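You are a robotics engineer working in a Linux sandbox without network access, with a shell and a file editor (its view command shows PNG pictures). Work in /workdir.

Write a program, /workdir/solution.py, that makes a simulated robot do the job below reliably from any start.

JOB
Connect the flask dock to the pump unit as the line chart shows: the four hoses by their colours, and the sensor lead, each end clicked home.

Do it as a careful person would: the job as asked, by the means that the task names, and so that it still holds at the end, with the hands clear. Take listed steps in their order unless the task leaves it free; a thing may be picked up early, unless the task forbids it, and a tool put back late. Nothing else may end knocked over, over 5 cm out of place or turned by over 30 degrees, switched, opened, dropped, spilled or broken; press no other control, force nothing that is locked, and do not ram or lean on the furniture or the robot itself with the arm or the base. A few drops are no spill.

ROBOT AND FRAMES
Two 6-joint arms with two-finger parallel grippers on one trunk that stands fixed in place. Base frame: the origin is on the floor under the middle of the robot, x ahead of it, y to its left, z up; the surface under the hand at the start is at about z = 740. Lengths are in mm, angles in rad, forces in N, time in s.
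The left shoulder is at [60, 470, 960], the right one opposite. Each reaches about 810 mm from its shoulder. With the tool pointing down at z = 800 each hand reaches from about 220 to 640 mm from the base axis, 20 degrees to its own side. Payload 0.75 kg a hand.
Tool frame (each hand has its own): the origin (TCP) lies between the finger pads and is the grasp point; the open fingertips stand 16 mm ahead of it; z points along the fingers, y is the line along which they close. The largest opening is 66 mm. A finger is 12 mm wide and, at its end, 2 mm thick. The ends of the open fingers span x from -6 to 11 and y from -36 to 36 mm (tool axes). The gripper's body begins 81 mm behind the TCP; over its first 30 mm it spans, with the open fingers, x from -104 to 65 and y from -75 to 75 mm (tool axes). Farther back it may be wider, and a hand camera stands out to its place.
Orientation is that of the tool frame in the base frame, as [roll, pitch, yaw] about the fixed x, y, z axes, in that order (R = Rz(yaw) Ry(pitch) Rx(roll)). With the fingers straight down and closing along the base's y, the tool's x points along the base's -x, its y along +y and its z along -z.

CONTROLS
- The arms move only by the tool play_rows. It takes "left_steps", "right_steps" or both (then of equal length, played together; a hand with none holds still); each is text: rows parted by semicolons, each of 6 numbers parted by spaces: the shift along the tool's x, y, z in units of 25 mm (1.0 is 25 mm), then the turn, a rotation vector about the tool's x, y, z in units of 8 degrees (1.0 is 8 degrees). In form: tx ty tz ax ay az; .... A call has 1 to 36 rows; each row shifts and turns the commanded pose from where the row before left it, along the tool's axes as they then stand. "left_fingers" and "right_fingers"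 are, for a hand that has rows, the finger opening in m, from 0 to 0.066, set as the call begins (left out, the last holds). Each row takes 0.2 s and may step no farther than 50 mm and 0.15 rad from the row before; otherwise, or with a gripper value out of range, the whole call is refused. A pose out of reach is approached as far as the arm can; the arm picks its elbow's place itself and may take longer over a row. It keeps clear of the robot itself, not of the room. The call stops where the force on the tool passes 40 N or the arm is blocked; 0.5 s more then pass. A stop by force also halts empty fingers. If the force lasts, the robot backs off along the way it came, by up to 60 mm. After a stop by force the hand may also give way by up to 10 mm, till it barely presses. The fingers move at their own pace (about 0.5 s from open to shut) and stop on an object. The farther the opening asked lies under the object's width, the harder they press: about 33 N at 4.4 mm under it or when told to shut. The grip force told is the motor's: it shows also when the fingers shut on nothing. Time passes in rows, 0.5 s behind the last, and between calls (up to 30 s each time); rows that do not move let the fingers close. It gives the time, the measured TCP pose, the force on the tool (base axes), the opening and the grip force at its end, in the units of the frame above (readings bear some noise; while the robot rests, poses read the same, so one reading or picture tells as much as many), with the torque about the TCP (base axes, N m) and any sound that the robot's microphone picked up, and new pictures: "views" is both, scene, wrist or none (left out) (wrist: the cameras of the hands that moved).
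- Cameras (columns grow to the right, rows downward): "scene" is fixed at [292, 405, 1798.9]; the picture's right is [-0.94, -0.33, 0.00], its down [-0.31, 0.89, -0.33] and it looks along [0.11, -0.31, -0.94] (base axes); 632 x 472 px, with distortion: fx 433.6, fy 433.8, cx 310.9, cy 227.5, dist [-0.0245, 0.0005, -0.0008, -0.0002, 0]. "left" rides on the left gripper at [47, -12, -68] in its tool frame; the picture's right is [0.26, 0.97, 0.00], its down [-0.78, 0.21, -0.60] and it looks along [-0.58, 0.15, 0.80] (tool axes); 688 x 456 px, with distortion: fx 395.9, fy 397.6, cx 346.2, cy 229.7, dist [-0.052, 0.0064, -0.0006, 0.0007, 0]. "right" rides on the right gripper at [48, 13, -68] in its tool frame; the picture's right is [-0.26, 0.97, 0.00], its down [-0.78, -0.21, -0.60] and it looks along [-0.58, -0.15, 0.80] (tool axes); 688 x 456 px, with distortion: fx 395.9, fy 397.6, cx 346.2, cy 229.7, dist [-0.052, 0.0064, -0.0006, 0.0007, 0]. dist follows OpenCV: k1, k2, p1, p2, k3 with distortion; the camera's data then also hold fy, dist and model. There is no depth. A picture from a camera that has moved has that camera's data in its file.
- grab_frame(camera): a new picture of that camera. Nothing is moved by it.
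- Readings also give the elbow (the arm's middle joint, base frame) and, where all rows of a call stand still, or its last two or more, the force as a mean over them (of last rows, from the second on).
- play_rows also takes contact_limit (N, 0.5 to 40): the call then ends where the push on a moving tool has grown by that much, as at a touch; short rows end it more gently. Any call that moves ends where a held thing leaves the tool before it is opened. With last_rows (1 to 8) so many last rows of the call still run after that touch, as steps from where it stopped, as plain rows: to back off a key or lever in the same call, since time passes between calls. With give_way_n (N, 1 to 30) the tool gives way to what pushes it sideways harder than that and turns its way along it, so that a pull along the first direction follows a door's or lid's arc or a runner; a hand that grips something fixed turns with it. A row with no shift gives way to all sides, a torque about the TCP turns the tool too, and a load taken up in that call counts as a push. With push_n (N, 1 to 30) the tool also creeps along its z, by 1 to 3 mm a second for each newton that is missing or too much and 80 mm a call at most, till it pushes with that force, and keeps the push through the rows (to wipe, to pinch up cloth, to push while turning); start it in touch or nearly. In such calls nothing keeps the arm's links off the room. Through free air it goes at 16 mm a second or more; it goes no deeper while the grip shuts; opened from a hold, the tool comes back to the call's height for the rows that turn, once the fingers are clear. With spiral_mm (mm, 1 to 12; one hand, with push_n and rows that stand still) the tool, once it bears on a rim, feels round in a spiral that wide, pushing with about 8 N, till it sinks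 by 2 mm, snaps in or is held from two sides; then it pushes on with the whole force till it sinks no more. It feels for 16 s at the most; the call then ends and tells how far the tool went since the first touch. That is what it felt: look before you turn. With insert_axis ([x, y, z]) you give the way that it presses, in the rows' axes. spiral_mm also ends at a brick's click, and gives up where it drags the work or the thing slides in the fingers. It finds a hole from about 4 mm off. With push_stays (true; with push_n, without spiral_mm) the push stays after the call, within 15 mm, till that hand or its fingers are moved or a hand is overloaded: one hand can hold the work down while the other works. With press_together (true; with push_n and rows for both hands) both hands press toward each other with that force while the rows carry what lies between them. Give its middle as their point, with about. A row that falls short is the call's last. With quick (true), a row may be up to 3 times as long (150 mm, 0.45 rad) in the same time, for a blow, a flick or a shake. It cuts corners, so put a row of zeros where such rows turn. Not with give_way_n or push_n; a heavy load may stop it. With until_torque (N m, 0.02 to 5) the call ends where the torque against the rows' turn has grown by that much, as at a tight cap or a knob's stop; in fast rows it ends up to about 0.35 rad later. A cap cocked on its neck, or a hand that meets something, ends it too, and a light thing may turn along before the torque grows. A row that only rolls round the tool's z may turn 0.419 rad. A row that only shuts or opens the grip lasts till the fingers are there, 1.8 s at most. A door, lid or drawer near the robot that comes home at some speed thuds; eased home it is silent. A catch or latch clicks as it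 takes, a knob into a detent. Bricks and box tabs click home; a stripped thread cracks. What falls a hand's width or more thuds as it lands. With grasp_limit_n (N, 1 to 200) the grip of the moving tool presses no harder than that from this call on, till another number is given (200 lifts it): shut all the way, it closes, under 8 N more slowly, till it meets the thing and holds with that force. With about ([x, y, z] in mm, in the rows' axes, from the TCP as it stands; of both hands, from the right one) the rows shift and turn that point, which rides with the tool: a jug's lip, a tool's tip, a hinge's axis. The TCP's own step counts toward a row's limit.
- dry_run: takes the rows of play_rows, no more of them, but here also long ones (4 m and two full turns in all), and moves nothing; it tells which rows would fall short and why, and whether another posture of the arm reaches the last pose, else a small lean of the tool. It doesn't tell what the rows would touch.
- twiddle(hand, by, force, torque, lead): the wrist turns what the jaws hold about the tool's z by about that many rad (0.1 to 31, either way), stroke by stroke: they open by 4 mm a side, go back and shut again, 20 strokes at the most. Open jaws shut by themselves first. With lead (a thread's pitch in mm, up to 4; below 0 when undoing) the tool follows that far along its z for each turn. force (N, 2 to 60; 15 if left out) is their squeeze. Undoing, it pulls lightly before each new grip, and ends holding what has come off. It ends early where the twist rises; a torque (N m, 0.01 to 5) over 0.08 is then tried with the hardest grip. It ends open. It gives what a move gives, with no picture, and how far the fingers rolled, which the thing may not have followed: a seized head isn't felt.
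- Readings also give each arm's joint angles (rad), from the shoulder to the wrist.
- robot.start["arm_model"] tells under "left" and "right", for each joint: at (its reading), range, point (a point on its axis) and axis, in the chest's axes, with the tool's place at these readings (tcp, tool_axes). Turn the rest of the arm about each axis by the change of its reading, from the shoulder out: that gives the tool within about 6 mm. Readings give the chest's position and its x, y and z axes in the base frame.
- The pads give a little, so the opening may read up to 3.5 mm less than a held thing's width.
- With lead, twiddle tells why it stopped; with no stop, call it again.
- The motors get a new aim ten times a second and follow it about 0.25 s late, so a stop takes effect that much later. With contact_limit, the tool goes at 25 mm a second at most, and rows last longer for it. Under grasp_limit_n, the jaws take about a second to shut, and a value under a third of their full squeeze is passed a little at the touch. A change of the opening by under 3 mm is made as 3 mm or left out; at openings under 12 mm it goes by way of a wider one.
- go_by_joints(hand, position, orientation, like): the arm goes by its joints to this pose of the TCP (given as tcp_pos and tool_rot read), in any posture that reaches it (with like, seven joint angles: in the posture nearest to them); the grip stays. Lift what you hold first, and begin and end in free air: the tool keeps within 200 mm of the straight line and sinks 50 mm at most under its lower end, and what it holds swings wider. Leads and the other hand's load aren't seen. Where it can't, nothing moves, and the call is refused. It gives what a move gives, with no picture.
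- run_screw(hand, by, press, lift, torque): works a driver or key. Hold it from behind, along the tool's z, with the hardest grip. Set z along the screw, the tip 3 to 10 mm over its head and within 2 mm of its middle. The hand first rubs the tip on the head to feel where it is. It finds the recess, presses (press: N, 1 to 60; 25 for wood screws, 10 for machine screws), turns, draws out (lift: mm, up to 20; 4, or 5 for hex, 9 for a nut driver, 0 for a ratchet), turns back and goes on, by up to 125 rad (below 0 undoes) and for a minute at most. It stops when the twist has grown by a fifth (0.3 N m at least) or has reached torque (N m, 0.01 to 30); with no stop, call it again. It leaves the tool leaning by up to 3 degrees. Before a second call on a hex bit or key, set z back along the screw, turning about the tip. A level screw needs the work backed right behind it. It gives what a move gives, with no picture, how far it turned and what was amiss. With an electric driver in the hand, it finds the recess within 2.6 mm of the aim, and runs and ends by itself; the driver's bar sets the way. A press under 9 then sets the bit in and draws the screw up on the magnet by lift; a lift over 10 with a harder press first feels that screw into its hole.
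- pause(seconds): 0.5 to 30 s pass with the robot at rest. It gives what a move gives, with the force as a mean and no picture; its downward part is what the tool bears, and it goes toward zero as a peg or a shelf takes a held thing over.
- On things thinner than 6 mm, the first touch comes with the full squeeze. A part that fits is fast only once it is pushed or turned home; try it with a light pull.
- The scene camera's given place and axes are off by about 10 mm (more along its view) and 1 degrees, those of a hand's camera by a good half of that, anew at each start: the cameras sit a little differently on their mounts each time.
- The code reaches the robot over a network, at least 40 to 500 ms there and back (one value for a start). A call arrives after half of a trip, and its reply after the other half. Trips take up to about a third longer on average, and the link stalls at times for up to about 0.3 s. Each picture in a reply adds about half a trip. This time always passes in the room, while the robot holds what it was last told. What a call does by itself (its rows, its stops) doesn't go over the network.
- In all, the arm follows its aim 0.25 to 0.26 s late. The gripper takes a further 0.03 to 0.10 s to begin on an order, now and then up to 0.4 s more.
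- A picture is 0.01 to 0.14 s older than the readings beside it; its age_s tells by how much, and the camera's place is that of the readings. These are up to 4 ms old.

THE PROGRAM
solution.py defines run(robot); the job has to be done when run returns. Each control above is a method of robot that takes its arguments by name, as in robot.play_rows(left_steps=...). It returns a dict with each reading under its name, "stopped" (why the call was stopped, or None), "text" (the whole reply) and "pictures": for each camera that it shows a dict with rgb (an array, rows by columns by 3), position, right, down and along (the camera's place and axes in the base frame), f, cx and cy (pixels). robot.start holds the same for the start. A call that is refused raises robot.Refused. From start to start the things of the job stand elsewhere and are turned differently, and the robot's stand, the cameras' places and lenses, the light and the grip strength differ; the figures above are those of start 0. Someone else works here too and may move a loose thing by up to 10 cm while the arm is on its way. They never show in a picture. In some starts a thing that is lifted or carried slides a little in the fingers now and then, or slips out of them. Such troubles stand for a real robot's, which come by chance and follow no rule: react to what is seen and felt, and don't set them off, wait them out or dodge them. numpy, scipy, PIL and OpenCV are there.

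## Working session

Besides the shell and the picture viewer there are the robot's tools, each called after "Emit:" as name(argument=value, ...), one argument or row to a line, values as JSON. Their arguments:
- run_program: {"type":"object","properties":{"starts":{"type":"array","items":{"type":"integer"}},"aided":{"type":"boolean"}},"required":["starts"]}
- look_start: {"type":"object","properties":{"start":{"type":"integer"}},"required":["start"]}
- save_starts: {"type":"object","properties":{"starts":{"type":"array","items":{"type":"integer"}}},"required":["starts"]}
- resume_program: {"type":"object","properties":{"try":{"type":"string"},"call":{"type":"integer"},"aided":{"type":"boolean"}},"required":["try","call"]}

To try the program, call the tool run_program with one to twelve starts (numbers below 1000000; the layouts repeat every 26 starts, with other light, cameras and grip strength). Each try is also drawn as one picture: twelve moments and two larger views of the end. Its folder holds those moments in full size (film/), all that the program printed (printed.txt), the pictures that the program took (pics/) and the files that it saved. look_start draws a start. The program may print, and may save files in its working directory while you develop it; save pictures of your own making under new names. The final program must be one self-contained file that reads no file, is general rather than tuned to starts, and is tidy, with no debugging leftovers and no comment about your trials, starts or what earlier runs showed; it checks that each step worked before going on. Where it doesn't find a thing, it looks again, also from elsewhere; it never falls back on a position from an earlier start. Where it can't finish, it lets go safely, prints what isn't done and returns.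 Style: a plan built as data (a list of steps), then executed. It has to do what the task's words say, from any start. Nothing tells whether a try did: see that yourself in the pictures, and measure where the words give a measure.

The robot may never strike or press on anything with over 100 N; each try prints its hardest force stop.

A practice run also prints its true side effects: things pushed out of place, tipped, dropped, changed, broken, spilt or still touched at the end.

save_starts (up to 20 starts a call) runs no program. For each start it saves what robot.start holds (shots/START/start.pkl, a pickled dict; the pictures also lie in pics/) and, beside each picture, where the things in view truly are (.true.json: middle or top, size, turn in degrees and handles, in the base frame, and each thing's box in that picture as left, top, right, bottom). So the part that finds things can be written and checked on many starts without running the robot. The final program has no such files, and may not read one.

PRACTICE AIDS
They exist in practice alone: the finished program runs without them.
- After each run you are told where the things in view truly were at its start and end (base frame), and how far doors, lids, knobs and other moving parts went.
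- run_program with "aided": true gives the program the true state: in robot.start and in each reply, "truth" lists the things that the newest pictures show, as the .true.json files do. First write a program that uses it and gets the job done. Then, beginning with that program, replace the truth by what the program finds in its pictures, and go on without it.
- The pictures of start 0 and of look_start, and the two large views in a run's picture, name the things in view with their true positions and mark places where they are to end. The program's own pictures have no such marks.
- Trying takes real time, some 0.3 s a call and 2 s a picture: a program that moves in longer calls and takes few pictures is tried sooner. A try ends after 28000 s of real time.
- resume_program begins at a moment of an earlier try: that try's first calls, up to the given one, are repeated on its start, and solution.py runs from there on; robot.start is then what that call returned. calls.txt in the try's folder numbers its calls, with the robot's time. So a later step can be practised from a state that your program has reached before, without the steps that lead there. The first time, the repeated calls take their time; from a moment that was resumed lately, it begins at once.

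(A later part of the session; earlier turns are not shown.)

```bash
cd /workdir && cat src/a.py src/d.py
```

```text
"""Connect the flask dock to the pump unit: four hoses and the sensor lead.

PLAN lists which end goes into which socket. The hands' cameras find the units and the loose
ends. For each step a hand takes the end, lines it up by sight and pushes till it clicks; an end
that it can't take in a fit grip is first laid somewhere better. At last every socket is inspected.

Lengths are in mm. Poses are 4 x 4 matrices, in the base frame unless said otherwise.
An "end" is a hose coupling or the sensor plug. Its frame lies in the middle of its
sleeve, with x toward its tip. A socket's frame lies in its mouth, with x into the unit.
"""
from collections import Counter, namedtuple
from contextlib import contextmanager, suppress
from copy import copy
from itertools import islice, product

import cv2
import numpy as np
from scipy.ndimage import map_coordinates, maximum_filter
from scipy.optimize import least_squares
from scipy.spatial.transform import Rotation

# --------------------------------------------------------------------------- the job

# What the line chart shows. The hoses' ends go in whichever order suits how they lie, and then the lead.
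Step = namedtuple("Step", "colour unit socket")
PLAN = [
    Step("green", "dock", "HIGHLAND"),
    Step("yellow", "dock", "VALLEY"),
    Step("red", "dock", "HOUSE"),
    Step("blue", "dock", "FILTER"),
    Step("red", "pump", "TAP 1"),
    Step("green", "pump", "TAP 2"),
    Step("blue", "pump", "TAP 3"),
    Step("yellow", "pump", "TAP 4"),
    Step("black", "pump", "SENSOR"),
]
LEAD = PLAN[-1]
HOSE_COLOURS = "red", "green", "blue", "yellow"

# A unit's frame is that of its leftmost socket; sockets and side walls are given by their y.
Unit = namedtuple("Unit", "sockets left right")
UNITS = {
    "dock": Unit({"FILTER": 0, "HOUSE": -54, "VALLEY": -108, "HIGHLAND": -162}, 41, -236),
    "pump": Unit({"TAP 1": 0, "TAP 2": -54, "TAP 3": -108, "TAP 4": -162, "SENSOR": -218.7}, 41, -251),
}
TABLE_Z, TABLE_COLOUR = 740, (205, 190, 160)
TABLE_SIDES = 340, -505                 # its left side from the dock, its right one from the pump
TABLE_FRONT = -312                      # its near edge from the units' faces
OUTLET = -212                           # where the lead leaves the dock
SOCKET_Z = 785
FACE_TOP, FACE_FOOT = 48, -45           # the edges of a unit's face, from its sockets
RING_X, RING_RADII = -2.5, (12.4, 6.5)  # the brass ring that stands out round a socket

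# The radii of an end's sleeve, pin and conical tail, and the x of its sleeve's front, its tip and its tail's end.
Shape = namedtuple("Shape", "radius pin tail front tip back")
COUPLING = Shape(8.5, 4.0, (4.95, 4.0), 14, 30, -24)
PLUG = Shape(7.0, 2.5, (4.0, 2.8), 13.8, 23.8, -24)


def shape_of(colour):
    return PLUG if colour == "black" else COUPLING


class Trouble(Exception):
    """A step went wrong in a way that a fresh look and another attempt may mend."""


# -------------------------------------------------------------------------- geometry

inverse = np.linalg.inv
norm = np.linalg.norm


def pose(at=(0, 0, 0), turn=(0, 0, 0)):
    """The pose with this origin and this rotation vector."""
    result = np.eye(4)
    result[:3, :3] = cv2.Rodrigues(np.array(turn, float))[0]
    result[:3, 3] = at
    return result


def shift(x=0.0, y=0.0, z=0.0):
    return pose((x, y, z))


def spin(x=0.0, y=0.0, z=0.0):
    """A turn in degrees."""
    return pose(turn=np.radians([x, y, z]))


def place(frame, points):
    """Where points that are given in this frame lie outside it."""
    return np.asarray(points) @ frame[:3, :3].T + frame[:3, 3]


def between(first, second):
    """Shift and rotation vector from one pose to another, along the first one's axes."""
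    step = inverse(first) @ second
    return np.r_[step[:3, 3], Rotation.from_matrix(step[:3, :3]).as_rotvec()]


def apart(first, second):
    return norm(first[:3, 3] - second[:3, 3])


def heading(frame): return np.degrees(np.arctan2(frame[1, 0], frame[0, 0]))  # DEV
def leaning(lean, roll=0.0):
    """Tool axes with the fingers down and, by lean, ahead; all of it rolled about x."""
    return spin(x=roll) @ spin(y=180 - lean)


def circle(x, radius, count=32):
    """A circle round the x axis."""
    angles = np.linspace(0, 2 * np.pi, count, endpoint=False)
    return np.c_[np.full(count, x), radius * np.cos(angles), radius * np.sin(angles)]


def span(half, step):
    """Values from -half to half, through zero."""
    return np.arange(-(half // step), half // step + 1) * step


def grid(*axes):
    """All points with these coordinates."""
    return np.stack(np.meshgrid(*axes, indexing="ij"), -1).reshape(-1, len(axes)).astype(float)


def box(xs, ys, zs):
    """The corners of a box with these limits."""
    return grid(xs, ys, zs)

# ------------------------------------------------------------- the units and the room

def find_units(hands):
    """Find both units by their rings, and calibrate the cameras and the arms on the way."""
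    sightings, units = [], {}
    for hand, name in zip(hands, UNITS):
        for x, turn in ((320, 25), (280, 0), (370, 10), (300, -15)):
            views = [hand.look_from(shift(x, hand.side * y, 925) @ spin(z=-hand.side * turn) @ leaning(-2))
                     for y in (0, 125, 250, 375, 500)]
            if hand.mount is hand.told_mount and not calibrate(hand, views):
                continue
            rings = [find_rings(view) for view in views]
            rows = rows_of_rings(sum(rings, []))[::hand.side]
            if rows and len(rows[0]) == len(UNITS[name].sockets):
                units[name] = pose(np.mean(rows[0] - rings_of(name), axis=0))
                sightings += zip(views, rings)
                break
        else:
            raise Trouble(f"the {name} is not to be seen")
        middle = units[name] @ shift(y=-90)
        for turn, lean, roll in ((30, 10, 0), (0, 23, 20), (-45, 0, 0)):
            station = (middle @ spin(z=hand.side * turn) @ shift(x=-130, z=90)
                       @ leaning(lean, -hand.side * roll))
            if hand.at_ease(station):
                view = hand.look_from(station)
                sightings.append((view, find_rings(view)))
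        hand.park()
    return calibrate_arms(hands, units, sightings)


def rings_of(name):
    return grid([RING_X], list(UNITS[name].sockets.values()), [0])


def calibrate_arms(hands, guesses, sightings):
    """Find the joints' offsets and the units' poses that make all sightings of rings agree."""
    rays = [(view, place(inverse(view.camera), rings)) for view, rings in sightings if rings]

    def adopt(values):
        for hand, offsets in zip(hands, values[:12].reshape(2, 6)):
            hand.offsets = offsets * Hand.OFFSET_SPREAD
        return {name: guess @ shift(30 * x, 30 * y) @ spin(z=turn)
                for (name, guess), (x, y, turn) in zip(guesses.items(), values[12:].reshape(2, 3))}

    def misses(values):
        sockets = np.vstack([place(frame, rings_of(name)) for name, frame in adopt(values).items()])
        parts = [values]
        for view, rings in rays:
            seen = place(inverse(view.camera), sockets)
            gaps = seen[:, :2] - rings[:, None, :2] / rings[:, None, 2:] * seen[:, 2:]
            parts.append(gaps[np.arange(len(rings)), norm(gaps, axis=2).argmin(1)].ravel())
        return np.concatenate(parts)

    # The hands may disagree by more than half the rings' spacing, so begin from several sideways slips.
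    fits = []
    for slip in (0, -1, 1):
        values = np.zeros(18)
        values[[0, 6, 13, 16]] = slip * np.array([1.7, 1.7, -0.5, 0.5])
        for scale in (12, 3):
            result = least_squares(misses, values, loss="cauchy", f_scale=scale, ftol=1e-4)
            values = result.x
        fits.append(result)
    say('   arm fits', [round(each.cost) for each in fits])  # DEV
    return adopt(min(fits, key=lambda result: result.cost).x)


def edges(corners, count=6):
    """Points spread over a solid with two quadrangles for its ends."""
    first, second = np.reshape(corners, (2, 4, 3))
    parts = np.linspace(0, 1, count)[:, None, None]
    levels = first + parts * (second - first)
    return (levels + parts[..., None] * (np.roll(levels, 1, axis=1) - levels)).reshape(-1, 3)


def gripper(opening):
    """Points on the gripper, in the tool frame, and the room that each of them needs."""
    fingers = [edges(finger(opening, side)[level:level + 2]) for side in (1, -1) for level in (0, 1)]
    bodies = [grid(span(30, 15), span(80, 10), [-72, -105]),    # the fingers' rail
              grid([45, 65], span(35, 7), [-70, -100]),         # the cameras
              grid([-104, -120], span(21, 7), [-95, -140])]
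    points = np.vstack(fingers + bodies)
    return points, np.interp(points[:, 2], [-72, 19], [8, 0])


def distances(points, frame, corners):
    """How far the points lie outside a box; inside it, less than zero."""
    local = place(inverse(frame), points)
    beyond = np.maximum(corners[0] - local, local - corners[-1])
    return norm(np.maximum(beyond, 0), axis=1) + np.minimum(beyond.max(1), 0)


def end_solids(frame, shape):
    """Solids that hold an end and the start of its hose."""
    parts = ((-shape.front, shape.front, shape.radius + 0.5), (0, shape.tip, 4.5), (-45, 0, 6))
    return [place(frame, np.vstack([circle(back, radius), circle(front, radius)])) for back, front, radius in parts]


# -------------------------------------------------------------------------- grasping

# A grip is the held end's pose in the tool frame. A grasp comes at a lying end from
# above, rolled about the end's axis by roll degrees.
Grasp = namedtuple("Grasp", "hand grip roll")
LEAN = 24       # degrees by which the fingers lean toward the tip, so that the gripper clears the units


def grip_for(shape, lean, roll=0, flip=0):
    """The grip that comes of shutting the fingers with their tips on the table."""
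    tool = spin(z=flip) @ leaning(lean) @ shift(x=-1, z=-12)
    tips = np.vstack([finger(2 * shape.radius, side)[0] for side in (1, -1)])
    lowest = place(spin(x=roll) @ tool, tips)[:, 2].min()
    return inverse(tool) @ shift(z=(lowest + shape.radius) / np.cos(np.radians(roll)))


def is_firm(grip):
    """Whether the tip points away from the camera and the fingers reach past the sleeve's axis, about its middle."""
    x, _, z = place(inverse(grip), finger(0, 1)[0, 0])
    return grip[0, 0] < 0 and z < 0 and -1 < x < 12


def tool_for(end, grip, roll, height=0):
    """The tool's pose that has the end in this grip, or at a height over it."""
    return end @ spin(x=roll) @ shift(z=height) @ inverse(grip)


def hover_for(end, grip, roll):
    """The tool's pose from which its camera sees the end before taking it."""
    return tool_for(end, grip, roll) @ shift(x=6, z=-75)


def loose(shape):
    """The opening at which the fingers pass round a sleeve."""
    return 2 * shape.radius + 8


def holds(hand, shape):
    return -3.5 < hand.opening - 2 * shape.radius < 0.8


def reach_down(end, grasp):
    """Lower the open fingers round an end till their tips rest on something."""
    hand, grip, roll = grasp
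    free = np.clip(hand.force[2], 2, 6)
    for height in (1.5, -0.5, -2.5):
        hand.press(tool_for(end, grip, roll, height))
        if hand.force[2] > free + 3:
            return


def measure_grip(view, colour, grip, search=2):
    """The grip as the picture shows it."""
    offsets = grid(span(2 * search, 1), [0], span(search, 1))
    end, support = fit_end(view, colour, view.tool @ grip, [4, 0.3, 4, 0.01, 6, 1], view.unhidden(), offsets)
    say('   grip', _grip(inverse(view.tool) @ end), 'support %.2f' % support)  # DEV
    if support < 0.3:
        raise Trouble("the end is not to be made out in the fingers")
    return inverse(view.tool) @ end
```

```bash
cd /workdir && cat src/c.py; cat dev/short.py dev/wrap.py; cat sv st sc; ls runs | tail -30
```

```text
# ------------------------------------------------------------------------------ arms

def camera_pose(picture):
    axes = np.transpose([picture["right"], picture["down"], picture["along"]])
    return pose(picture["position"], Rotation.from_matrix(axes).as_rotvec())


class Hand:
    """One arm: moves it to poses in spite of its soft joints, and takes its pictures.

    joints (as read) and aim (as commanded) are the robot's own angles. The true ones are
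    larger by offsets, and tool and all goals are true poses."""

    JOINTS = [0, 1, 3, 4, 5, 6]
    # By how many rad friction holds each joint back; then further friction and sag for each mm of reach.
    FRICTION = np.array([2.9, 10, 6.7, 2.2, 3.8, 2]) / 1e3
    DRAG, DROOP = np.array([[0, 18, 0, 0, 0, 0], [0, -50, -10, 0, 0, 0]]) / 1e6
    STIFFNESS = np.array([155, 250, 370, 82, 184, 50]) * 1e3    # N mm for each rad beyond that
    OFFSET_SPREAD = np.array([20, 15, 15, 40, 40, 40]) / 1e3    # rad that a joint's reading may be off
    EASE = [0.6, 0.35, 0.2, 0.1, 0.04, 0]                       # the shares of a last row that are left
    LINK, STRETCH = 303, 575                                    # upper arm or forearm; shoulder to wrist at most

    def __init__(self, robot, name):
        self.robot, self.name = robot, name
        self.side = 1 if name == "left" else -1
        model = robot.start["arm_model"][name]
        chest = np.array(robot.start["chest position"])
        self.zero = np.array(model["at"])[self.JOINTS]
        self.low, self.high = np.array(model["range"])[self.JOINTS].T
        self.pivots = np.array(model["point"])[self.JOINTS] + chest
        self.axes = np.array(model["axis"])[self.JOINTS]
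        self.axes /= norm(self.axes, axis=1, keepdims=True)
        self.zero_tool = pose(model["tcp"] + chest,
                              Rotation.from_matrix(np.transpose(model["tool_axes"])).as_rotvec())
        self.wrist = place(inverse(self.zero_tool), self.pivots[4])
        self.offsets, self.sag, self.load, self.gains = np.zeros(6), np.zeros(6), 0, 1
        self.read(robot.start)
        self.aim = self.joints
        picture = robot.start["pictures"][name]
        self.mount = self.told_mount = inverse(self.tool) @ camera_pose(picture)
        self.gains = View(self, picture).white_balance()

    def forward(self, joints):
        """The tool's pose at these joint angles, and its Jacobian."""
        frame, axes, pivots = np.eye(4), [], []
        for axis, pivot, angle in zip(self.axes, self.pivots, joints - self.zero):
            axes.append(frame[:3, :3] @ axis)
            pivots.append(place(frame, pivot))
            link = pose(turn=axis * angle)
            link[:3, 3] = pivot - link[:3, :3] @ pivot
            frame = frame @ link
        tool = frame @ self.zero_tool
        return tool, np.vstack([np.cross(axes, tool[:3, 3] - pivots).T, np.transpose(axes)])

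    def solve(self, tool, joints):
        """The joint angles, near the given ones, that put the tool at this pose."""
        for _ in range(25):
            reached, jacobian = self.forward(joints)
            error = (between(reached, tool).reshape(2, 3) @ reached[:3, :3].T).ravel()
            if np.abs(error).max() < 1e-4 and (self.low < joints).all() and (joints < self.high).all():
                return joints
            joints = joints + np.clip(np.linalg.lstsq(jacobian, error, rcond=None)[0], -0.2, 0.2)
        raise Trouble(f"a pose is beyond the {self.name} arm's reach")

    def tool_at(self, joints):
        return self.forward(joints + self.offsets)[0]

    @property
    def tool(self):
        return self.tool_at(self.joints)

    def at_ease(self, tool):
        """Whether the arm reaches this pose with elbow and wrist bent and the hand not turned round."""
        line = place(tool, self.wrist) - self.pivots[1]
        if norm(line) > self.STRETCH:
            return False
        slope = np.arcsin(line[2] / norm(line)) - np.arccos(norm(line) / (2 * self.LINK))
        forearm = pose(turn=(0, 0, np.arctan2(line[1], line[0]))) @ pose(turn=(0, -slope, 0))
        seen = tool[:3, :3].T @ forearm[:3, :3]
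        return seen[2, 2] < -0.15 and seen[0, 0] < 0.9 * norm(seen[:2, 0])

    def refine(self, told):
        """Adjust the joint angles to the tool's pose as the robot tells it."""
        reached, jacobian = self.forward(self.joints)
        error = (between(reached, told).reshape(2, 3) @ reached[:3, :3].T).ravel()
        weighted = jacobian.T * np.repeat([1, 4e4], 3)
        self.joints = self.joints + np.linalg.solve(weighted @ jacobian + np.eye(6), weighted @ error)

    def read(self, reply):
        own = {key[len(self.name) + 1:]: value for key, value in reply.items() if key.startswith(self.name)}
        self.joints = np.array(own["joint angles"])[self.JOINTS]
        self.refine(pose(own["tcp_pos"], Rotation.from_euler("xyz", own["tool_rot"]).as_rotvec()))
        self.opening = own["opening"]
        self.force = np.array(own["ft_force"])
        self.stopped = reply.get("stopped")
        self.heard = str(reply.get("heard", ""))

    def rows(self, aims):
        """The rows that lead from the present aim through these joint angles."""
        poses = [self.forward(aim)[0] for aim in [self.aim, *aims]]
        steps = [between(a, b) / np.repeat([25, np.radians(8)], 3) for a, b in zip(poses, poses[1:])]
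        return {self.name + "_steps": "; ".join(" ".join(f"{value:.4f}" for value in step) for step in steps)}

    def play(self, aims, opening=None, gently=False):
        fingers = {} if opening is None else {self.name + "_fingers": opening / 1000}
        limit = {"contact_limit": 25} if gently else {}
        try:
            self.read(self.robot.play_rows(**self.rows(aims), **fingers, **limit))
        except self.robot.Refused as refusal:
            raise Trouble(f"a move was refused: {refusal}") from refusal
        self.aim, self.load = (self.joints + self.lead(self.joints), 0) if self.stopped else (aims[-1], self.load)

    def set_fingers(self, opening):
        for _ in range(2):
            self.play([self.aim] * 3, opening)
            if not self.stopped:
                return

    def path(self, goals):
        """The joint angles along straight lines through these poses, in shorter steps down among the work."""
        tool, path = self.tool, [self.joints]
        for goal in goals:
            way, pace = between(tool, goal), 30 if min(tool[2, 3], goal[2, 3]) > 840 else 16
            count = int(np.ceil(max(norm(way[:3]) / pace, norm(way[3:]) / 0.09, 0.1)))
            for part in np.arange(1, count + 1) / count:
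                ahead = tool @ pose(way[:3] * part, way[3:] * part)
                path.append(self.solve(ahead, path[-1] + self.offsets) - self.offsets)
            tool = goal

    def can_go(self, *goals):
        try:
            path = self.path(goals)
            reply = self.robot.dry_run(**self.rows(path[::-1][::len(path) // 30 + 1][::-1]))
        except (Trouble, self.robot.Refused):
            return False
        return not any("fall short" in key for key in reply)

    def yielding(self, frame, force):
        """How far the joints yield when the hand pushes at this frame, along its x."""
        tool, jacobian = self.forward(self.joints + self.offsets)
        push = force * frame[:3, 0]
        return jacobian.T @ np.r_[push, np.cross(frame[:3, 3] - tool[:3, 3], push)] / self.STIFFNESS

    def lead(self, joints, sense=0):
        """How far the aim has to be ahead of these joint angles to hold them, or to move them in this sense."""
        reach = norm((self.forward(joints)[0][:3, 3] - self.pivots[1])[:2])
        return sense * (self.FRICTION + self.DRAG * reach) + self.DROOP * reach + self.sag

    def stepped(self, aims):
        """These aims, with as many between as keep every row short enough."""
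        steps = [self.aim]
        for aim in aims:
            way = between(self.forward(steps[-1])[0], self.forward(aim)[0])
            count = int(max(norm(way[:3]) / 45, norm(way[3:]) / 0.13)) + 1
            steps += list(np.linspace(steps[-1], aim, count + 1)[1:])
        return steps[1:]

    def press(self, *goals, load=0, ease=EASE, **options):
        """Aim at these poses, each joint ahead by what its friction and the load take.
        Returns by how much each joint that was to move has missed its angle."""
        path = self.path(goals)
        path = np.vstack([path[:-1], path[-1] + np.outer(ease, path[-2] - path[-1])])
        lead, sense, mark, aims = self.aim - self.joints - self.load, np.zeros(6), path[0], []
        for joints in path[1:]:
            moves = np.abs(joints - mark) > 0.001
            sense, mark = np.where(moves, np.sign(joints - mark), sense), np.where(moves, joints, mark)
            lead = np.where(sense, self.lead(joints, sense), lead)
            aims += [start + lead + load for start in ([joints] if aims else path[:2])]
        aims, self.load = self.stepped(aims), load
        for first in range(0, len(aims), 36):
            self.play(aims[first:first + 36], **options)
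            if self.stopped:
                raise Trouble(f"the {self.name} hand {self.stopped}")
        return np.abs(sense) * (path[-1] - self.joints)

    def go(self, *goals, ease=(0, 0), **options):
        """Move through these poses in free air, and learn from the miss how far the joints sag."""
        misses = self.press(*goals, ease=ease, **options)
        if apart(self.tool, goals[-1]) > 20:
            raise Trouble(f"the {self.name} hand fell short")
        self.sag = self.sag + 0.5 * np.clip(misses, -0.02, 0.02)

    def settle(self, goal, within):
        """Get this close to a pose, unless the hand comes to rest on something."""
        for _ in range(4):
            self.go(goal, ease=self.EASE)
            if apart(self.tool, goal) < within or self.force[2] > 9:
                return

    def reset_aim(self):
        """Command the pose that the arm has, so that its aim is known exactly."""
        joints, tool = self.joints, self.forward(self.joints)[0]
        with suppress(self.robot.Refused):
            self.read(self.robot.go_by_joints(
                hand=self.name, position=tool[:3, 3].tolist(), like=np.insert(joints, 2, 0).tolist(),
                orientation=Rotation.from_matrix(tool[:3, :3]).as_euler("xyz").tolist()))
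            self.aim, self.sag, self.load = joints, np.zeros(6), 0

    def look(self):
        picture = self.robot.grab_frame(camera=self.name)["pictures"][self.name]
        self.refine(camera_pose(picture) @ inverse(self.told_mount))
        return View(self, picture)

    def travel(self, goal):
        """Take the open hand to a pose above the work, anew if it does not get there."""
        for _ in range(3):
            with suppress(Trouble):
                self.go(goal, opening=66)
                return
            self.reset_aim()

    def look_from(self, station):
        self.travel(station)
        return self.look()

    def park(self):
        self.travel(shift(300, self.side * 400, 1050) @ leaning(-20))

    def withdraw(self):
        """Let go, and rise clear of the work."""
        with suppress(Trouble):
            self.set_fingers(max(self.opening, 25))
        for way in (-25 * self.tool[:3, 2], (-15, 10 * self.side, 60)):
            with suppress(Trouble):
                self.go(pose(way) @ self.tool)
        self.reset_aim()
_MAXN = 850


# ---- development logging
import pickle as _pk, traceback as _tb, time as _tm
_LOG = []; _OUT = []
np.set_printoptions(precision=1, suppress=True, linewidth=220)
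def say(*a): _OUT.append(' '.join(str(x) for x in a))
def _grip(g):
    c = place(inverse(g), finger(0, 1)[0, 0])
    return 'at %s lean %.1f yaw %.1f corner %.1f %.1f' % (g[:3, 3], np.degrees(np.arctan2(g[2, 0], -g[0, 0])), np.degrees(g[1, 0]), c[0], c[2])
_ANC = None
def _truth(end, step=None, gap=0):
    T = _P.truth
    if not T: return ''
    T = [t for t in (T['things'] if isinstance(T, dict) else T) if t['name'] in ('hose coupling', 'sensor plug')]
    if not T: return ''
    t = min(T, key=lambda t: norm(np.array(t['centre']) - end[:3, 3]))
    return 'TRUE %s tilt %s' % (np.array(t['centre']).astype(int).tolist(), t.get('tilt'))
_K = {}
def _expose(r):
    for k, p in r.get('pictures', {}).items():
        if k in _K: p['rgb'] = np.clip(p['rgb'] * _K[k], 0, 255).astype(np.uint8)
_play = Hand.play
def play(self, aims, *a, **k):
    before = self.joints; _play(self, aims, *a, **k); _LOG[-1]['arm'] = dict(name=self.name, before=before, aims=np.array(aims), after=self.joints, sag=self.sag)
Hand.play = play
class _Stop(BaseException): pass
class _Proxy:
    def __init__(s, robot): s._r = robot; s.start = robot.start; s.Refused = robot.Refused; s.n = _N0; s.truth = None
    def __getattr__(s, name):
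        f = getattr(s._r, name)
        def call(**kw):
            s.n += 1
            if s.n > _N0 + globals().get('_MAXN', 900): raise _Stop()
            r = f(**kw)
            _expose(r)
            d = {k: v for k, v in r.items() if k != 'pictures'}
            d['pictures'] = {k: dict(p, rgb=cv2.imencode('.jpg', p['rgb'], [cv2.IMWRITE_JPEG_QUALITY, 93, cv2.IMWRITE_JPEG_SAMPLING_FACTOR, cv2.IMWRITE_JPEG_SAMPLING_FACTOR_444])[1]) for k, p in r.get('pictures', {}).items()}
            if 'truth' in r: s.truth = r['truth']
            who = [x.name for x in _tb.extract_stack()[:-1] if x.name not in ('play', 'call', '<module>', 'run', '_run', 'wrapped', '<listcomp>', '_run_code', '_run_module_as_main', 'go', 'attempt', '_attempt2', 'guarded')][-2:]
            _LOG.append(dict(n=s.n, call=name, kw=kw, r=d, who=who))
            h = 'left' if any(k.startswith('left') for k in kw) or 'left' in kw.values() else 'right'
            if name == 'dry_run': say(s.n, 'dry', h[0], r['text'][:110].replace('\n', ' '))
            elif name == 'grab_frame': say(s.n, 'PIC', h[0], '/'.join(who))
            else: say(s.n, '/'.join(who), h[0], 't%.0f' % r['clock'], np.array(r[h + '_tcp_pos']), 'F', np.round(r[h + '_ft_force']).astype(int), 'op', r[h + '_opening'], r.get('heard', ''), (r['stopped'] or '')[:150], *[v for k, v in r.items() if 'first touch' in k])
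            return r
        return call
import copy as _cp
_STATES = {}
def _dump(job):
    d = {k: v for k, v in vars(job).items() if k not in ('robot', 'hands', 'busy', 'done', 'begun', 'attempts', 'fumbles', 'setbacks')}
    d['done'] = [tuple(x) for x in job.done]; d['busy'] = job.hands.index(job.busy) if job.busy else None
    d['begun'] = [tuple(x) for x in job.begun]; d['attempts'] = {tuple(k): v for k, v in job.attempts.items()}
    d['hands'] = [{k: v for k, v in vars(h).items() if k != 'robot'} for h in job.hands]
    _STATES[_P.n] = _pk.dumps(d)
_attempt = Job.attempt
def _attempt2(self, step):
    _dump(self); say('   checkpoint', _P.n); return _attempt(self, step)
Job.attempt = _attempt2
_N0 = globals().get('_N0', 0)
if _N0:
    import base64 as _b64, zlib as _zl
    def _init(self, robot):
        d = _pk.loads(_zl.decompress(_b64.b64decode(_STATE))); self.robot = robot; self.hands = []
        for hd in d.pop('hands'):
            h = Hand.__new__(Hand); vars(h).update(hd); h.robot = robot; self.hands.append(h)
        vars(self).update(d); self.done = [Step(*x) for x in self.done]; self.begun = {Step(*x) for x in self.begun}; self.attempts = Counter({Step(*k): v for k, v in self.attempts.items()})
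        self.fumbles = Counter(); self.setbacks = Counter(); self.fresh = []
        self.busy = None if self.busy is None else self.hands[self.busy]
    Job.__init__ = _init; Job.prepare = lambda self: None
_run = run
def run(robot):
    _K.clear()
    if globals().get('_EXPO'):
        for n in ('left', 'right'): _K[n] = float(255 * Hand(robot, n).gains[1] / _EXPO(robot, n))
        print('exposure', _K); _expose(robot.start)
    p = _Proxy(robot); globals()['_P'] = p
    st = dict(robot.start); st['pictures'] = {k: dict(q, rgb=cv2.imencode('.png', q['rgb'])[1]) for k, q in st.get('pictures', {}).items()}
    _LOG.append(dict(n=0, call='start', kw={}, r=st, who=[]))
    try: _run(p)
    except _Stop: say('CUT OFF'); print('CUT OFF')
    except BaseException:
        say(_tb.format_exc()); raise
    finally:
        _pk.dump(_LOG, open('log.pkl', 'wb')); _pk.dump(_STATES, open('states.pkl', 'wb')); open('out.txt', 'w').write('\n'.join(_OUT) + '\n')
#!/bin/sh
# sv RUNPREFIX: last nine inspections per start, and force stops
for d in runs/$1_*; do echo "$(basename $d) $(grep inspected $d/out.txt | tail -9 | sed -E 's/.*\[ *(-?[0-9.]+) .*TRUE \[([0-9]+),.*/\1:\2/' | tr '\n' ' ') att $(grep -c ^STEP $d/out.txt) high $(grep -c '^   HIGH' $d/out.txt) snaps $(grep -c snap $d/out.txt)"; grep -E "^[0-9].*passed its limit" $d/out.txt | sed -E 's/ +/ /g' | cut -c1-150; done
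#!/bin/sh
# st RUN: one line per attempt
awk '/^STEP/{if(s)print s; s=$2" "$4$5; next} /checkpoint/{s=s" @"$2} /   grasp/{s=s" "substr($2,1,1)" roll "$4; for(i=1;i<=NF;i++) if($i=="lean") s=s" lean "int($(i+1))} /   hover/{h=$0; sub(/ pitch.*/,"",h); sub(/ *hover/,"",h); gsub(/\.[0-9]?/,"",h); gsub(/ +/," ",h); if(s!~/\[/) s=s h} /searched/{s=s" S"} /pushed/{s=s" p"$2} /snap/{s=s" !"} /lay at/{h=$0; gsub(/\.[0-9]?/,"",h); gsub(/ +/," ",h); s=s h} /insertion roll None/{s=s" NOROLL"} /^TROUBLE/{s=s" "substr($0,1,75)} /inspected/{for(i=1;i<=NF;i++) if($i=="support") s=s" I"$(i+1)} END{print s}' /workdir/runs/$1/out.txt
#!/bin/sh
# sc RUN CHECKPOINT [pattern]: the log of one attempt
awk -v c="$2" '/checkpoint/{p=($2==c)} p' /workdir/runs/$1/out.txt | grep -vE "PIC|dry . every|survey/look|use/park|  ends" | grep -E "${3:-.}" | sed -E 's/stopped in row [0-9]+ \([a-z]+ hand\): //; s/; the commanded.*//; s/ +/ /g' | cut -c1-125
040_start173
040_start31337
040_start377783
041_start161
041_start162
041_start163
041_start164
041_start165
041_start166
041_start167
041_start168
042_start169
042_start170
042_start171
042_start172
042_start174
042_start175
043_start202
043_start203
043_start204
043_start205
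043_start206
043_start207
043_start208
043_start209
043_start210
043_start211
043_start212
043_start225
044_start203
```

```bash
cd /workdir && cat src/b.py
```

```text
# ---------------------------------------------------------------------------- seeing

def finger(opening, side):
    """Corners of one finger in the tool frame, by level from the tip back:
    front inner, back inner, back outer and front outer."""
    corners = np.array([
        [[-3.0, 0.0, 19.3], [6.8, 0.0, 19.3], [6.8, 2.2, 19.3], [-3.0, 2.2, 19.3]],
        [[-18.9, 4.4, -25], [15.8, 4.4, -25], [15.8, 21.3, -25], [-18.9, 21.3, -25]],
        [[-26.0, 6.4, -45], [20.0, 6.4, -45], [20.0, 28.0, -40], [-26.0, 28.0, -40]],
    ])
    return (corners + [0, opening / 2, 0]) * [1, side, 1]


def sample(image, pixels):
    return map_coordinates(image, [pixels[..., 1], pixels[..., 0]], order=1, mode="constant")


class View:
    """A picture of a hand's camera, freed of distortion and colour cast, with the pose it was taken from."""

    def __init__(self, hand, picture):
        self.hand, self.joints, self.opening = hand, hand.joints, hand.opening
        self.lens = np.array([[picture["f"], 0, picture["cx"]], [0, picture["fy"], picture["cy"]], [0, 0, 1]])
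        self.rgb = np.float32(cv2.undistort(picture["rgb"], self.lens, np.array(picture["dist"])) * hand.gains)

    @property
    def tool(self):
        return self.hand.tool_at(self.joints)

    @property
    def camera(self):
        return self.tool @ self.hand.mount

    def project(self, points):
        seen = place(inverse(self.camera), points) @ self.lens.T
        return seen[..., :2] / np.maximum(seen[..., 2:], 1)

    def hull(self, points):
        return cv2.convexHull(np.round(self.project(points.reshape(-1, 3))).astype(np.int32))

    def unhidden(self, solids=(), fingers=True):
        """1 where the picture shows neither a finger nor one of these solids."""
        mask = np.ones(self.rgb.shape[:2], np.float32)
        solids = list(solids)
        for side in (1, -1) if fingers else ():
            corners = place(self.tool, finger(self.opening, side))
            solids += [corners[:2], corners[1:]]
        for solid in solids:
            cv2.fillConvexPoly(mask, self.hull(solid), 0)
        return cv2.erode(mask, np.ones((5, 5), np.uint8), borderValue=0)

    def field(self, colour):
        """An image that is about 1 higher on things of this colour than beside them."""
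        smooth = cv2.GaussianBlur(self.rgb, (0, 0), 0.8)
        if colour == "brass":
            return 1.5 * np.log(np.maximum(1.5 * smooth[..., 0] - 0.7 * smooth[..., 2], 0) + 15)
        red, green, blue = cv2.split(np.log(smooth + 12))
        if colour == "black":
            bright = np.maximum(np.maximum(red, green), blue)
            return np.float32(np.percentile(bright, 80)) - bright
        excess, least, full = {
            "red": (red - np.maximum(green, blue), 0.22, 0.62),
            "green": (green - np.maximum(red, blue), 0.04, 0.34),
            "blue": (blue - np.maximum(red, (red + green) / 2), 0.13, 0.45),
            "yellow": (np.minimum(red, green) - blue, 0.32, 0.66),
        }[colour]
        return np.clip((excess - least) / (full - least), 0, 1)

    def white_balance(self):
        """The gains that give the table in this picture its true colour, where it is bare and not burnt out."""
        pixels = self.project(grid(np.arange(250, 480, 5), self.camera[1, 3] + span(200, 5), [TABLE_Z]))
        pixels = pixels[sample(self.unhidden(), pixels) > 0.99]
        colours = np.transpose([sample(channel, pixels) for channel in cv2.split(self.rgb)])
        bare = colours[colours.min(1) > 0.7 * np.median(colours.min(1))]
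        return TABLE_COLOUR / np.median(bare[bare.max(1) <= max(250, np.percentile(bare.max(1), 3))], axis=0)

    def clear_of_others(self, colour):
        """1 where the picture shows no hose of another colour."""
        others = np.max([self.field(other) for other in HOSE_COLOURS if other != colour], axis=0)
        return cv2.erode(np.float32(others < 0.6), np.ones((5, 5), np.uint8))

    def shade(self, colour):
        """An image that is 1 on things of this colour and 0 on the table."""
        return np.clip(3 * self.field(colour) - 1.05, 0, 1) if colour == "black" else self.field(colour)


def along(corners, spacing=1.5):
    """Points and directions along a polyline."""
    corners = np.asarray(corners, float)
    legs = np.diff(corners, axis=0)
    lengths = norm(legs, axis=1)
    marks = np.r_[0, np.cumsum(lengths)]
    steps = np.arange(spacing / 2, marks[-1], spacing)
    leg = np.searchsorted(marks, steps) - 1
    directions = legs[leg] / lengths[leg, None]
    return np.c_[corners[leg] + directions * (steps - marks[leg])[:, None], directions]


def loop(corners, spacing=1.5):
    return along(np.vstack([corners, corners[:1]]), spacing)


# An outline is a list of points with directions, in its thing's frame. Seen from the
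# camera it runs clockwise round the side on which the field is high.

def finger_outline(opening):
    parts = []
    for side in (1, -1):
        tip, upper, _ = finger(opening, side)
        for edge in ([upper[0], tip[0], tip[1]], [tip[2], upper[2]]):
            parts.append(along(edge[::side]))
    return np.vstack(parts)


def face_outline(unit):
    outer, inner = RING_RADII
    parts = [along([[0, unit.left - 8, FACE_FOOT], [0, unit.right + 8, FACE_FOOT]], 3)]
    for y in unit.sockets.values():
        parts += [loop(circle(RING_X, outer, 64) + [0, y, 0]), loop(circle(RING_X, inner, 64)[::-1] + [0, y, 0])]
    return np.vstack(parts)


def end_outline(view, frame, shape):
    """The outline of an end's sleeve, and of its tail or its pin, whichever faces the camera."""
    def silhouette(*rims):
        points = np.vstack([circle(x, radius, 48) for x, radius in rims])
        pixels = view.project(place(frame, points)).astype(np.float32)
        return loop(points[cv2.convexHull(pixels, returnPoints=False).ravel()], 1), cv2.convexHull(pixels)

    def depth(outline, hull):
        pixels = view.project(place(frame, outline[:, :3]))
        return np.array([cv2.pointPolygonTest(hull, tuple(pixel), True) for pixel in pixels])

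    sleeve, sleeve_hull = silhouette(*[(side * (shape.front - cut), shape.radius - 1 + cut)
                                       for side in (1, -1) for cut in (0, 1)])
    from_behind = place(inverse(frame), view.camera[:3, 3])[0] < 0
    if from_behind:
        stub, stub_hull = silhouette((-shape.front, shape.tail[0]), (shape.back, shape.tail[1]))
    else:
        stub, stub_hull = silhouette((shape.front, shape.pin), (shape.tip, shape.pin))
    sleeve = sleeve[depth(sleeve, stub_hull) < -1]
    # The glossy flanks mirror what lies beside them, so they look narrower and count for less.
    flank = np.abs(sleeve[:, 3]) > 0.8
    parts = [sleeve[~flank], sleeve[flank][::3] * [1, 0.96, 0.96, 1, 1, 1]]
    if shape is not PLUG:
        parts.append(stub[depth(stub, sleeve_hull) > 2] * [1, 1, 1, -1, -1, -1])
    elif from_behind:
        parts.append(stub[(depth(stub, sleeve_hull) < -1) & (np.abs(stub[:, 3]) > 0.8)][::2])
    return np.vstack(parts)


def trace(view, frame, outline):
    """The outline's pixels and their outward normals."""
    pixels = view.project(place(frame, outline[:, :3]))
    tangents = view.project(place(frame, outline[:, :3] + 0.1 * outline[:, 3:])) - pixels
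    return pixels, tangents[:, ::-1] * [1, -1] / (norm(tangents, axis=1, keepdims=True) + 1e-9)


def best_offset(view, field, mask, frame, outline, offsets):
    """The frame moved by that one of the offsets at which the outline has most contrast."""
    _, normals = trace(view, frame, outline)
    pixels = view.project(place(frame, outline[:, :3] + offsets[:, None]))
    smooth = cv2.GaussianBlur(field, (0, 0), 1.2)
    contrast = sample(smooth, pixels - 3 * normals) - sample(smooth, pixels + 3 * normals)
    seen = np.minimum(sample(mask, pixels - 3 * normals), sample(mask, pixels + 3 * normals))
    return frame @ pose(offsets[(np.clip(contrast, -0.6, 0.6) * seen).sum(1).argmax()])


def find_edges(view, field, pixels, normals, reach):
    """How far along each normal the field drops, and how sharply."""
    steps = np.arange(-reach - 3, reach + 3.1, 0.5)
    lines = pixels[:, None] + steps[:, None] * normals[:, None]
    values = sample(field, lines)
    drops = (values[:, :-8] - values[:, 8:])[:, 2:-2]
    best = (drops * np.exp(-0.5 * (steps[6:-6] / reach) ** 2)).argmax(1)
    colours = np.stack([sample(view.rgb[..., channel], lines) for channel in range(3)], -1)
    slopes = norm(colours[:, 2:] - colours[:, :-2], axis=-1) ** 2
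    rows, window = np.arange(len(pixels)), best[:, None] + 5 + np.arange(-4, 5)
    weights = slopes[rows[:, None], window] + 1e-6
    return (weights * steps[1:-1][window]).sum(1) / weights.sum(1), drops[rows, best]


def fit(view, field, mask, outline, guess, leeway, prior=None):
    """Fit a thing's pose to the edges in a picture, starting from the guess.

    leeway tells how far it may lie from the prior, in mm and degrees about its own axes.
    Returns the pose and, for each point of the outline that is in sight, whether it sits on an edge."""
    prior = guess if prior is None else prior
    scale = np.r_[leeway[:3], np.radians(leeway[3:])]
    state = between(prior, guess) / scale

    def frame_at(values):
        return prior @ pose(*(values * scale).reshape(2, 3))

    for reach in (7, 5, 3, 2, 2):
        pixels, normals = trace(view, frame_at(state), outline)
        seen = sample(mask, pixels) > 0.99
        gaps, drops = find_edges(view, field, pixels, normals, reach)
        slopes = np.stack([((trace(view, frame_at(state + 0.01 * axis), outline)[0] - pixels) * normals).sum(1)
                           for axis in np.eye(6)], 1) / 0.01
        step, misfit = np.zeros(6), gaps
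        for _ in range(5):
            weights = seen * np.clip(drops / 0.4 - 0.25, 0, 1) / (1 + (2.5 * misfit / reach) ** 2) ** 2
            step = np.linalg.solve(slopes.T * weights @ slopes + np.eye(6), slopes.T * weights @ gaps - state)
            misfit = gaps - slopes @ step
        state = state + step
    return frame_at(state), ((np.abs(misfit) < 1.5) & (drops > 0.2))[seen]


def calibrate(hand, views):
    """Find where the camera truly sits on the hand, from the outline of the open fingers.
    In the brightest of several views, each pixel shows either a finger or the table."""
    view = copy(views[0])
    view.rgb = np.max([each.rgb for each in views], axis=0)
    warmth = view.field("brass")
    field = np.clip(np.percentile(warmth, 75) - warmth - 0.15, 0, 0.6)
    mask, outline = view.unhidden(fingers=False), finger_outline(view.opening)
    offsets = grid(span(20, 1.5), span(20, 1.5), span(33, 3)) @ hand.mount[:3, :3].T
    guess = best_offset(view, field, mask, view.tool, outline, offsets)
    tool, hits = fit(view, field, mask, outline, guess, [10, 10, 10, 0.5, 0.5, 0.5])
    say('   calibrated', hand.name, between(view.tool, tool)[:3], 'hits %.2f' % hits.mean())  # DEV
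    if hits.mean() > 0.85:
        hand.mount = inverse(tool) @ view.camera
    return hits.mean() > 0.85


def peaks(scores, least, spacing):
    """Indices of the local maxima that reach this score, the best first."""
    found = np.argwhere((scores >= least) & (scores == maximum_filter(scores, spacing)))
    return sorted(map(tuple, found), key=lambda index: -scores[index])


def find_rings(view):
    """The places of the brass rings that the picture shows."""
    field, mask, eye = view.field("brass"), view.unhidden(), view.camera[:3, 3]
    radii = np.hypot(*np.mgrid[-16:17, -16:17])
    ring = cv2.GaussianBlur(np.float32((radii < RING_RADII[0]) & (radii > RING_RADII[1])), (0, 0), 1)
    rings = []
    for x in eye[0] + np.arange(140, 380, 12):
        wall = grid([x], eye[1] + span(300, 1), SOCKET_Z + span(30, 1)).reshape(601, 61, 3)
        pixels = view.project(wall)
        scores = cv2.matchTemplate(sample(field, pixels), ring, cv2.TM_CCOEFF_NORMED)
        scores *= cv2.erode(sample(mask, pixels), np.ones((21, 21)))[16:-16, 16:-16]
        for row, column in peaks(scores, 0.6, 15):
            ray = wall[row + 16, column + 16] - eye
            rings.append(eye + ray * (SOCKET_Z - eye[2]) / ray[2])
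    return rings


def rows_of_rings(rings):
    """Merge the sightings of each ring and part the rings into rows, from left to right."""
    if not rings:
        return []
    rings = np.array(sorted(rings, key=lambda ring: -ring[1]))
    rings = rings[np.abs(rings[:, 0] - np.median(rings[:, 0])) < 30]
    groups = np.split(rings, np.flatnonzero(np.diff(rings[:, 1]) < -20) + 1)
    rings = np.array([np.median(group, axis=0) for group in groups])
    return np.split(rings, np.flatnonzero(np.diff(rings[:, 1]) < -130) + 1)


def fit_end(view, colour, guess, leeway, mask, offsets=None):
    """An end's pose near the guess, and the share of its outline that bears it out; hidden parts count half."""
    field, shape, frame = view.field(colour), shape_of(colour), guess
    mask = mask * view.clear_of_others(colour)
    if offsets is not None:
        frame = best_offset(view, field, mask, frame, end_outline(view, frame, shape), offsets)
    for _ in range(2):
        outline = end_outline(view, frame, shape)
        frame, hits = fit(view, field, mask, outline, frame, leeway, guess)
    return frame, 2 * hits.sum() / (len(outline) + len(hits))


def sits_home(socket, end, shape):
    """Whether an end, as fitted to a picture, is as deep in its socket as a clicked one looks."""
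    return between(socket, end)[0] > -shape.front - (2.6 if shape is PLUG else 3.8)


def lies_reversed(view, colour, end, mask):
    """Whether the hose is seen to leave the end at what was taken for its tip. Hidden parts count half."""
    shade, mask, signs = view.shade(colour), mask * view.clear_of_others(colour), []
    for turn in (0, 180):
        rays = [end @ spin(z=turn) @ shift(x=-24) @ spin(z=bend) for bend in span(32, 4)]
        pixels = view.project([place(ray, grid(-np.arange(3, 30, 3), [0], [-2])) for ray in rays])
        signs.append((0.5 + sample(mask, pixels) * (sample(shade, pixels) - 0.5)).mean(1).max())
    return signs[1] > signs[0] + 0.15


def lead_lies_beside(view, end):
    """Whether something as dark as the lead runs close along a lying coupling's tail."""
    darkness = view.field("black") * view.clear_of_others("black") * view.unhidden()
    strip = grid(np.arange(-30, -15, 2), 9 + span(2, 0.5), [2 - COUPLING.radius]).reshape(8, -1, 3)
    pixels = view.project(place(end, [strip, strip * [1, -1, 1]]))
    return np.median(sample(darkness, pixels).max(2), axis=1).max() > 1.25


def mean_at(view, image, frames, probes):
    """For each frame, the image's mean at these points of it."""
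    return sample(image, view.project(probes @ frames[:, :3, :3].transpose(0, 2, 1) + frames[:, None, :3, 3])).mean(1)


def find_stretches(view, colour, mask):
    """Frames along the hose of this colour, where it lies straight and has room for a finger on either side."""
    own = view.shade(colour) * view.clear_of_others(colour) * mask
    taken = np.max([view.shade(each) for each in (*HOSE_COLOURS, "black")] + [1 - mask], axis=0)
    table = grid(np.arange(160, 680, 2), view.camera[1, 3] + span(400, 2), [TABLE_Z + 3])
    trials = np.array([spin(z=turn) for turn in range(0, 180, 10)])
    stretches = []
    for point in table[sample(own, view.project(table)) > 0.9][::2]:
        frames = pose(point) @ trials
        merits = (mean_at(view, own, frames, grid(span(15, 3), [0], [0]))
                  - 2 * mean_at(view, taken, frames, grid(span(12, 4), [-16, -12, -8, 8, 12, 16], [0])))
        if merits.max() > 0.8:
            stretches.append(frames[merits.argmax()] @ shift(z=shape_of(colour).radius - 3))
    return stretches


def find_ends(view, colour, mask):
    """The ends of this colour that lie on the table, the clearest first."""
    shape, eye = shape_of(colour), view.camera[:3, 3]
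    shade = view.shade(colour)
    table = grid(np.arange(160, 680, 2), eye[1] + span(400, 2), [TABLE_Z + shape.radius]).reshape(260, 401, 3)
    plan = sample(shade * mask, view.project(table))
    blobs = cv2.GaussianBlur(plan, (0, 0), 2.5) - cv2.GaussianBlur(plan, (0, 0), 8)

    inner, outer = shape.radius - 2.5, shape.radius + 4.5
    probes = [(1.0, grid(span(10, 5), [-inner, 0, inner], [0])),
              (0.5, grid([-28, -31, -34], [0], [-1])),
              (-0.7, grid([-22, -17, -8, 0, 8, 17, 22], [-outer, outer], [0])),
              (-0.5, grid([23, 27, 31], [-3, 0, 3], [0]))]
    trials = np.array([pose((x, y, 0), (0, 0, turn))
                       for x, y, turn in grid(span(6, 2), span(6, 2), np.radians(np.arange(0, 360, 10)))])
    ends, faintest = [], 0.4 if shape is PLUG else 0.28
    for index in peaks(blobs, faintest, 13)[:12]:
        frames = pose(table[index]) @ trials
        merits = sum(weight * mean_at(view, shade, frames, points) for weight, points in probes)
        if merits.max() > 0.7:
            frame, support = fit_end(view, colour, frames[merits.argmax()], [5, 5, 4, 0.01, 3, 8], mask)
            if support > max(0.55, 0.68 + faintest - blobs[index]):     # a faint blob needs a clearer outline
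                ends.append((merits.max() + support, frame @ spin(z=180 * lies_reversed(view, colour, frame, mask))))
    return [frame for _, frame in sorted(ends, key=lambda end: -end[0])]
```

```bash
cd /workdir && cat mkresume.py; cat runs/043_start203/printed.txt; ./st 044_start203; wc -l runs/043_start203/calls.txt; sed -n '560,570p' runs/043_start203/calls.txt | cut -c1-220; cat dev/ed.py
```

```text
import sys,pickle,base64,zlib
S=pickle.load(open(f'/workdir/runs/{sys.argv[1]}/states.pkl','rb'));n=int(sys.argv[2])
d=pickle.loads(S[n])
for code in sys.argv[3:]: exec(code)
open('/workdir/dev/resume.py','w').write(f"\n_N0 = {n}\n_STATE = {base64.b64encode(zlib.compress(pickle.dumps(d)))!r}\n")
black to SENSOR: the fingers shut to 0.0 mm, which is not the sleeve
black to SENSOR: the end does not lie where it was seen
black to SENSOR: the end does not lie where it was seen
black to SENSOR: the end is not to be made out in the fingers
black to SENSOR: the fingers shut to 0.0 mm, which is not the sleeve
black to SENSOR: the end is not to be made out in the fingers
black to SENSOR: the end is not to be made out in the fingers
black to SENSOR: the end is not to be made out in the fingers
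black to SENSOR: the end is not to be made out in the fingers
blue TAP3 @52 r roll 0 lean -156 [ 499 -219 747] -85 NOROLL lay at [ 403 -199 748] -75 roll 0
blue FILTER @75 l roll -7 lean -148 [446 369 749] 102 NOROLL lay at [400 385 748] 90 roll 0
blue FILTER @94 l roll 0 lean 24 [400 393 747] 94 p12 p18 ! p23 p16
yellow VALLEY @128 l roll 21 lean 24 [215 346 748] 97 p12 p18 ! p23 p16
red TAP1 @167 l roll 7 lean 24 [429 -79 748] -81 p12 p18 ! p23 p16
blue TAP3 @199 l roll 14 lean 24 [ 361 -118 749] -112 p12 p18 p23 ! p27 p16
red HOUSE @236 l roll 0 lean 24 [372 521 747] 82 p12 p18 ! p23 p16
green HIGHLAND @273 l roll 7 lean 24 [257 317 748 ] 97 p12 p18 ! p23 p16
green TAP2 @304 r roll 0 lean 24 [ 342 -287 744] -80 p12 ! p18 p16
yellow TAP4 @334 r roll -14 lean 24 [ 241 -175 746] -98 p12 p18 ! p23 p16
black SENSOR @364 r roll 21 lean 12 [ 484 -185 746] -70 NOROLL lay at [ 404 -214 747 ] -60 roll 0
black SENSOR @382 r roll 0 lean 24 [ 402 -212 745] -77 S p12 ! p18 p16 I0.98 I0.99 I0.99 I0.99 I0.98 I0.98 I0.99 I0.94 I0.99
851 runs/043_start203/calls.txt
560 1110.7 s play_rows
561 1112.7 s play_rows
562 1114.1 s play_rows
563 1116.1 s play_rows
564 1121.5 s play_rows
565 1121.6 s grab_frame
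566 1122.7 s dry_run
567 1127.1 s play_rows
568 1127.2 s grab_frame
569 1129.9 s play_rows
570 1130.0 s grab_frame
def sub(f,a,b):
    f='/workdir/src/'+f+'.py';s=open(f).read(); assert s.count(a)==1,(f,a,s.count(a)); open(f,'w').write(s.replace(a,b))
def cut(f,a,b,new):
    f='/workdir/src/'+f+'.py';s=open(f).read(); i=s.index(a); j=s.index(b,i) if b else len(s); open(f,'w').write(s[:i]+new+s[j:])
```

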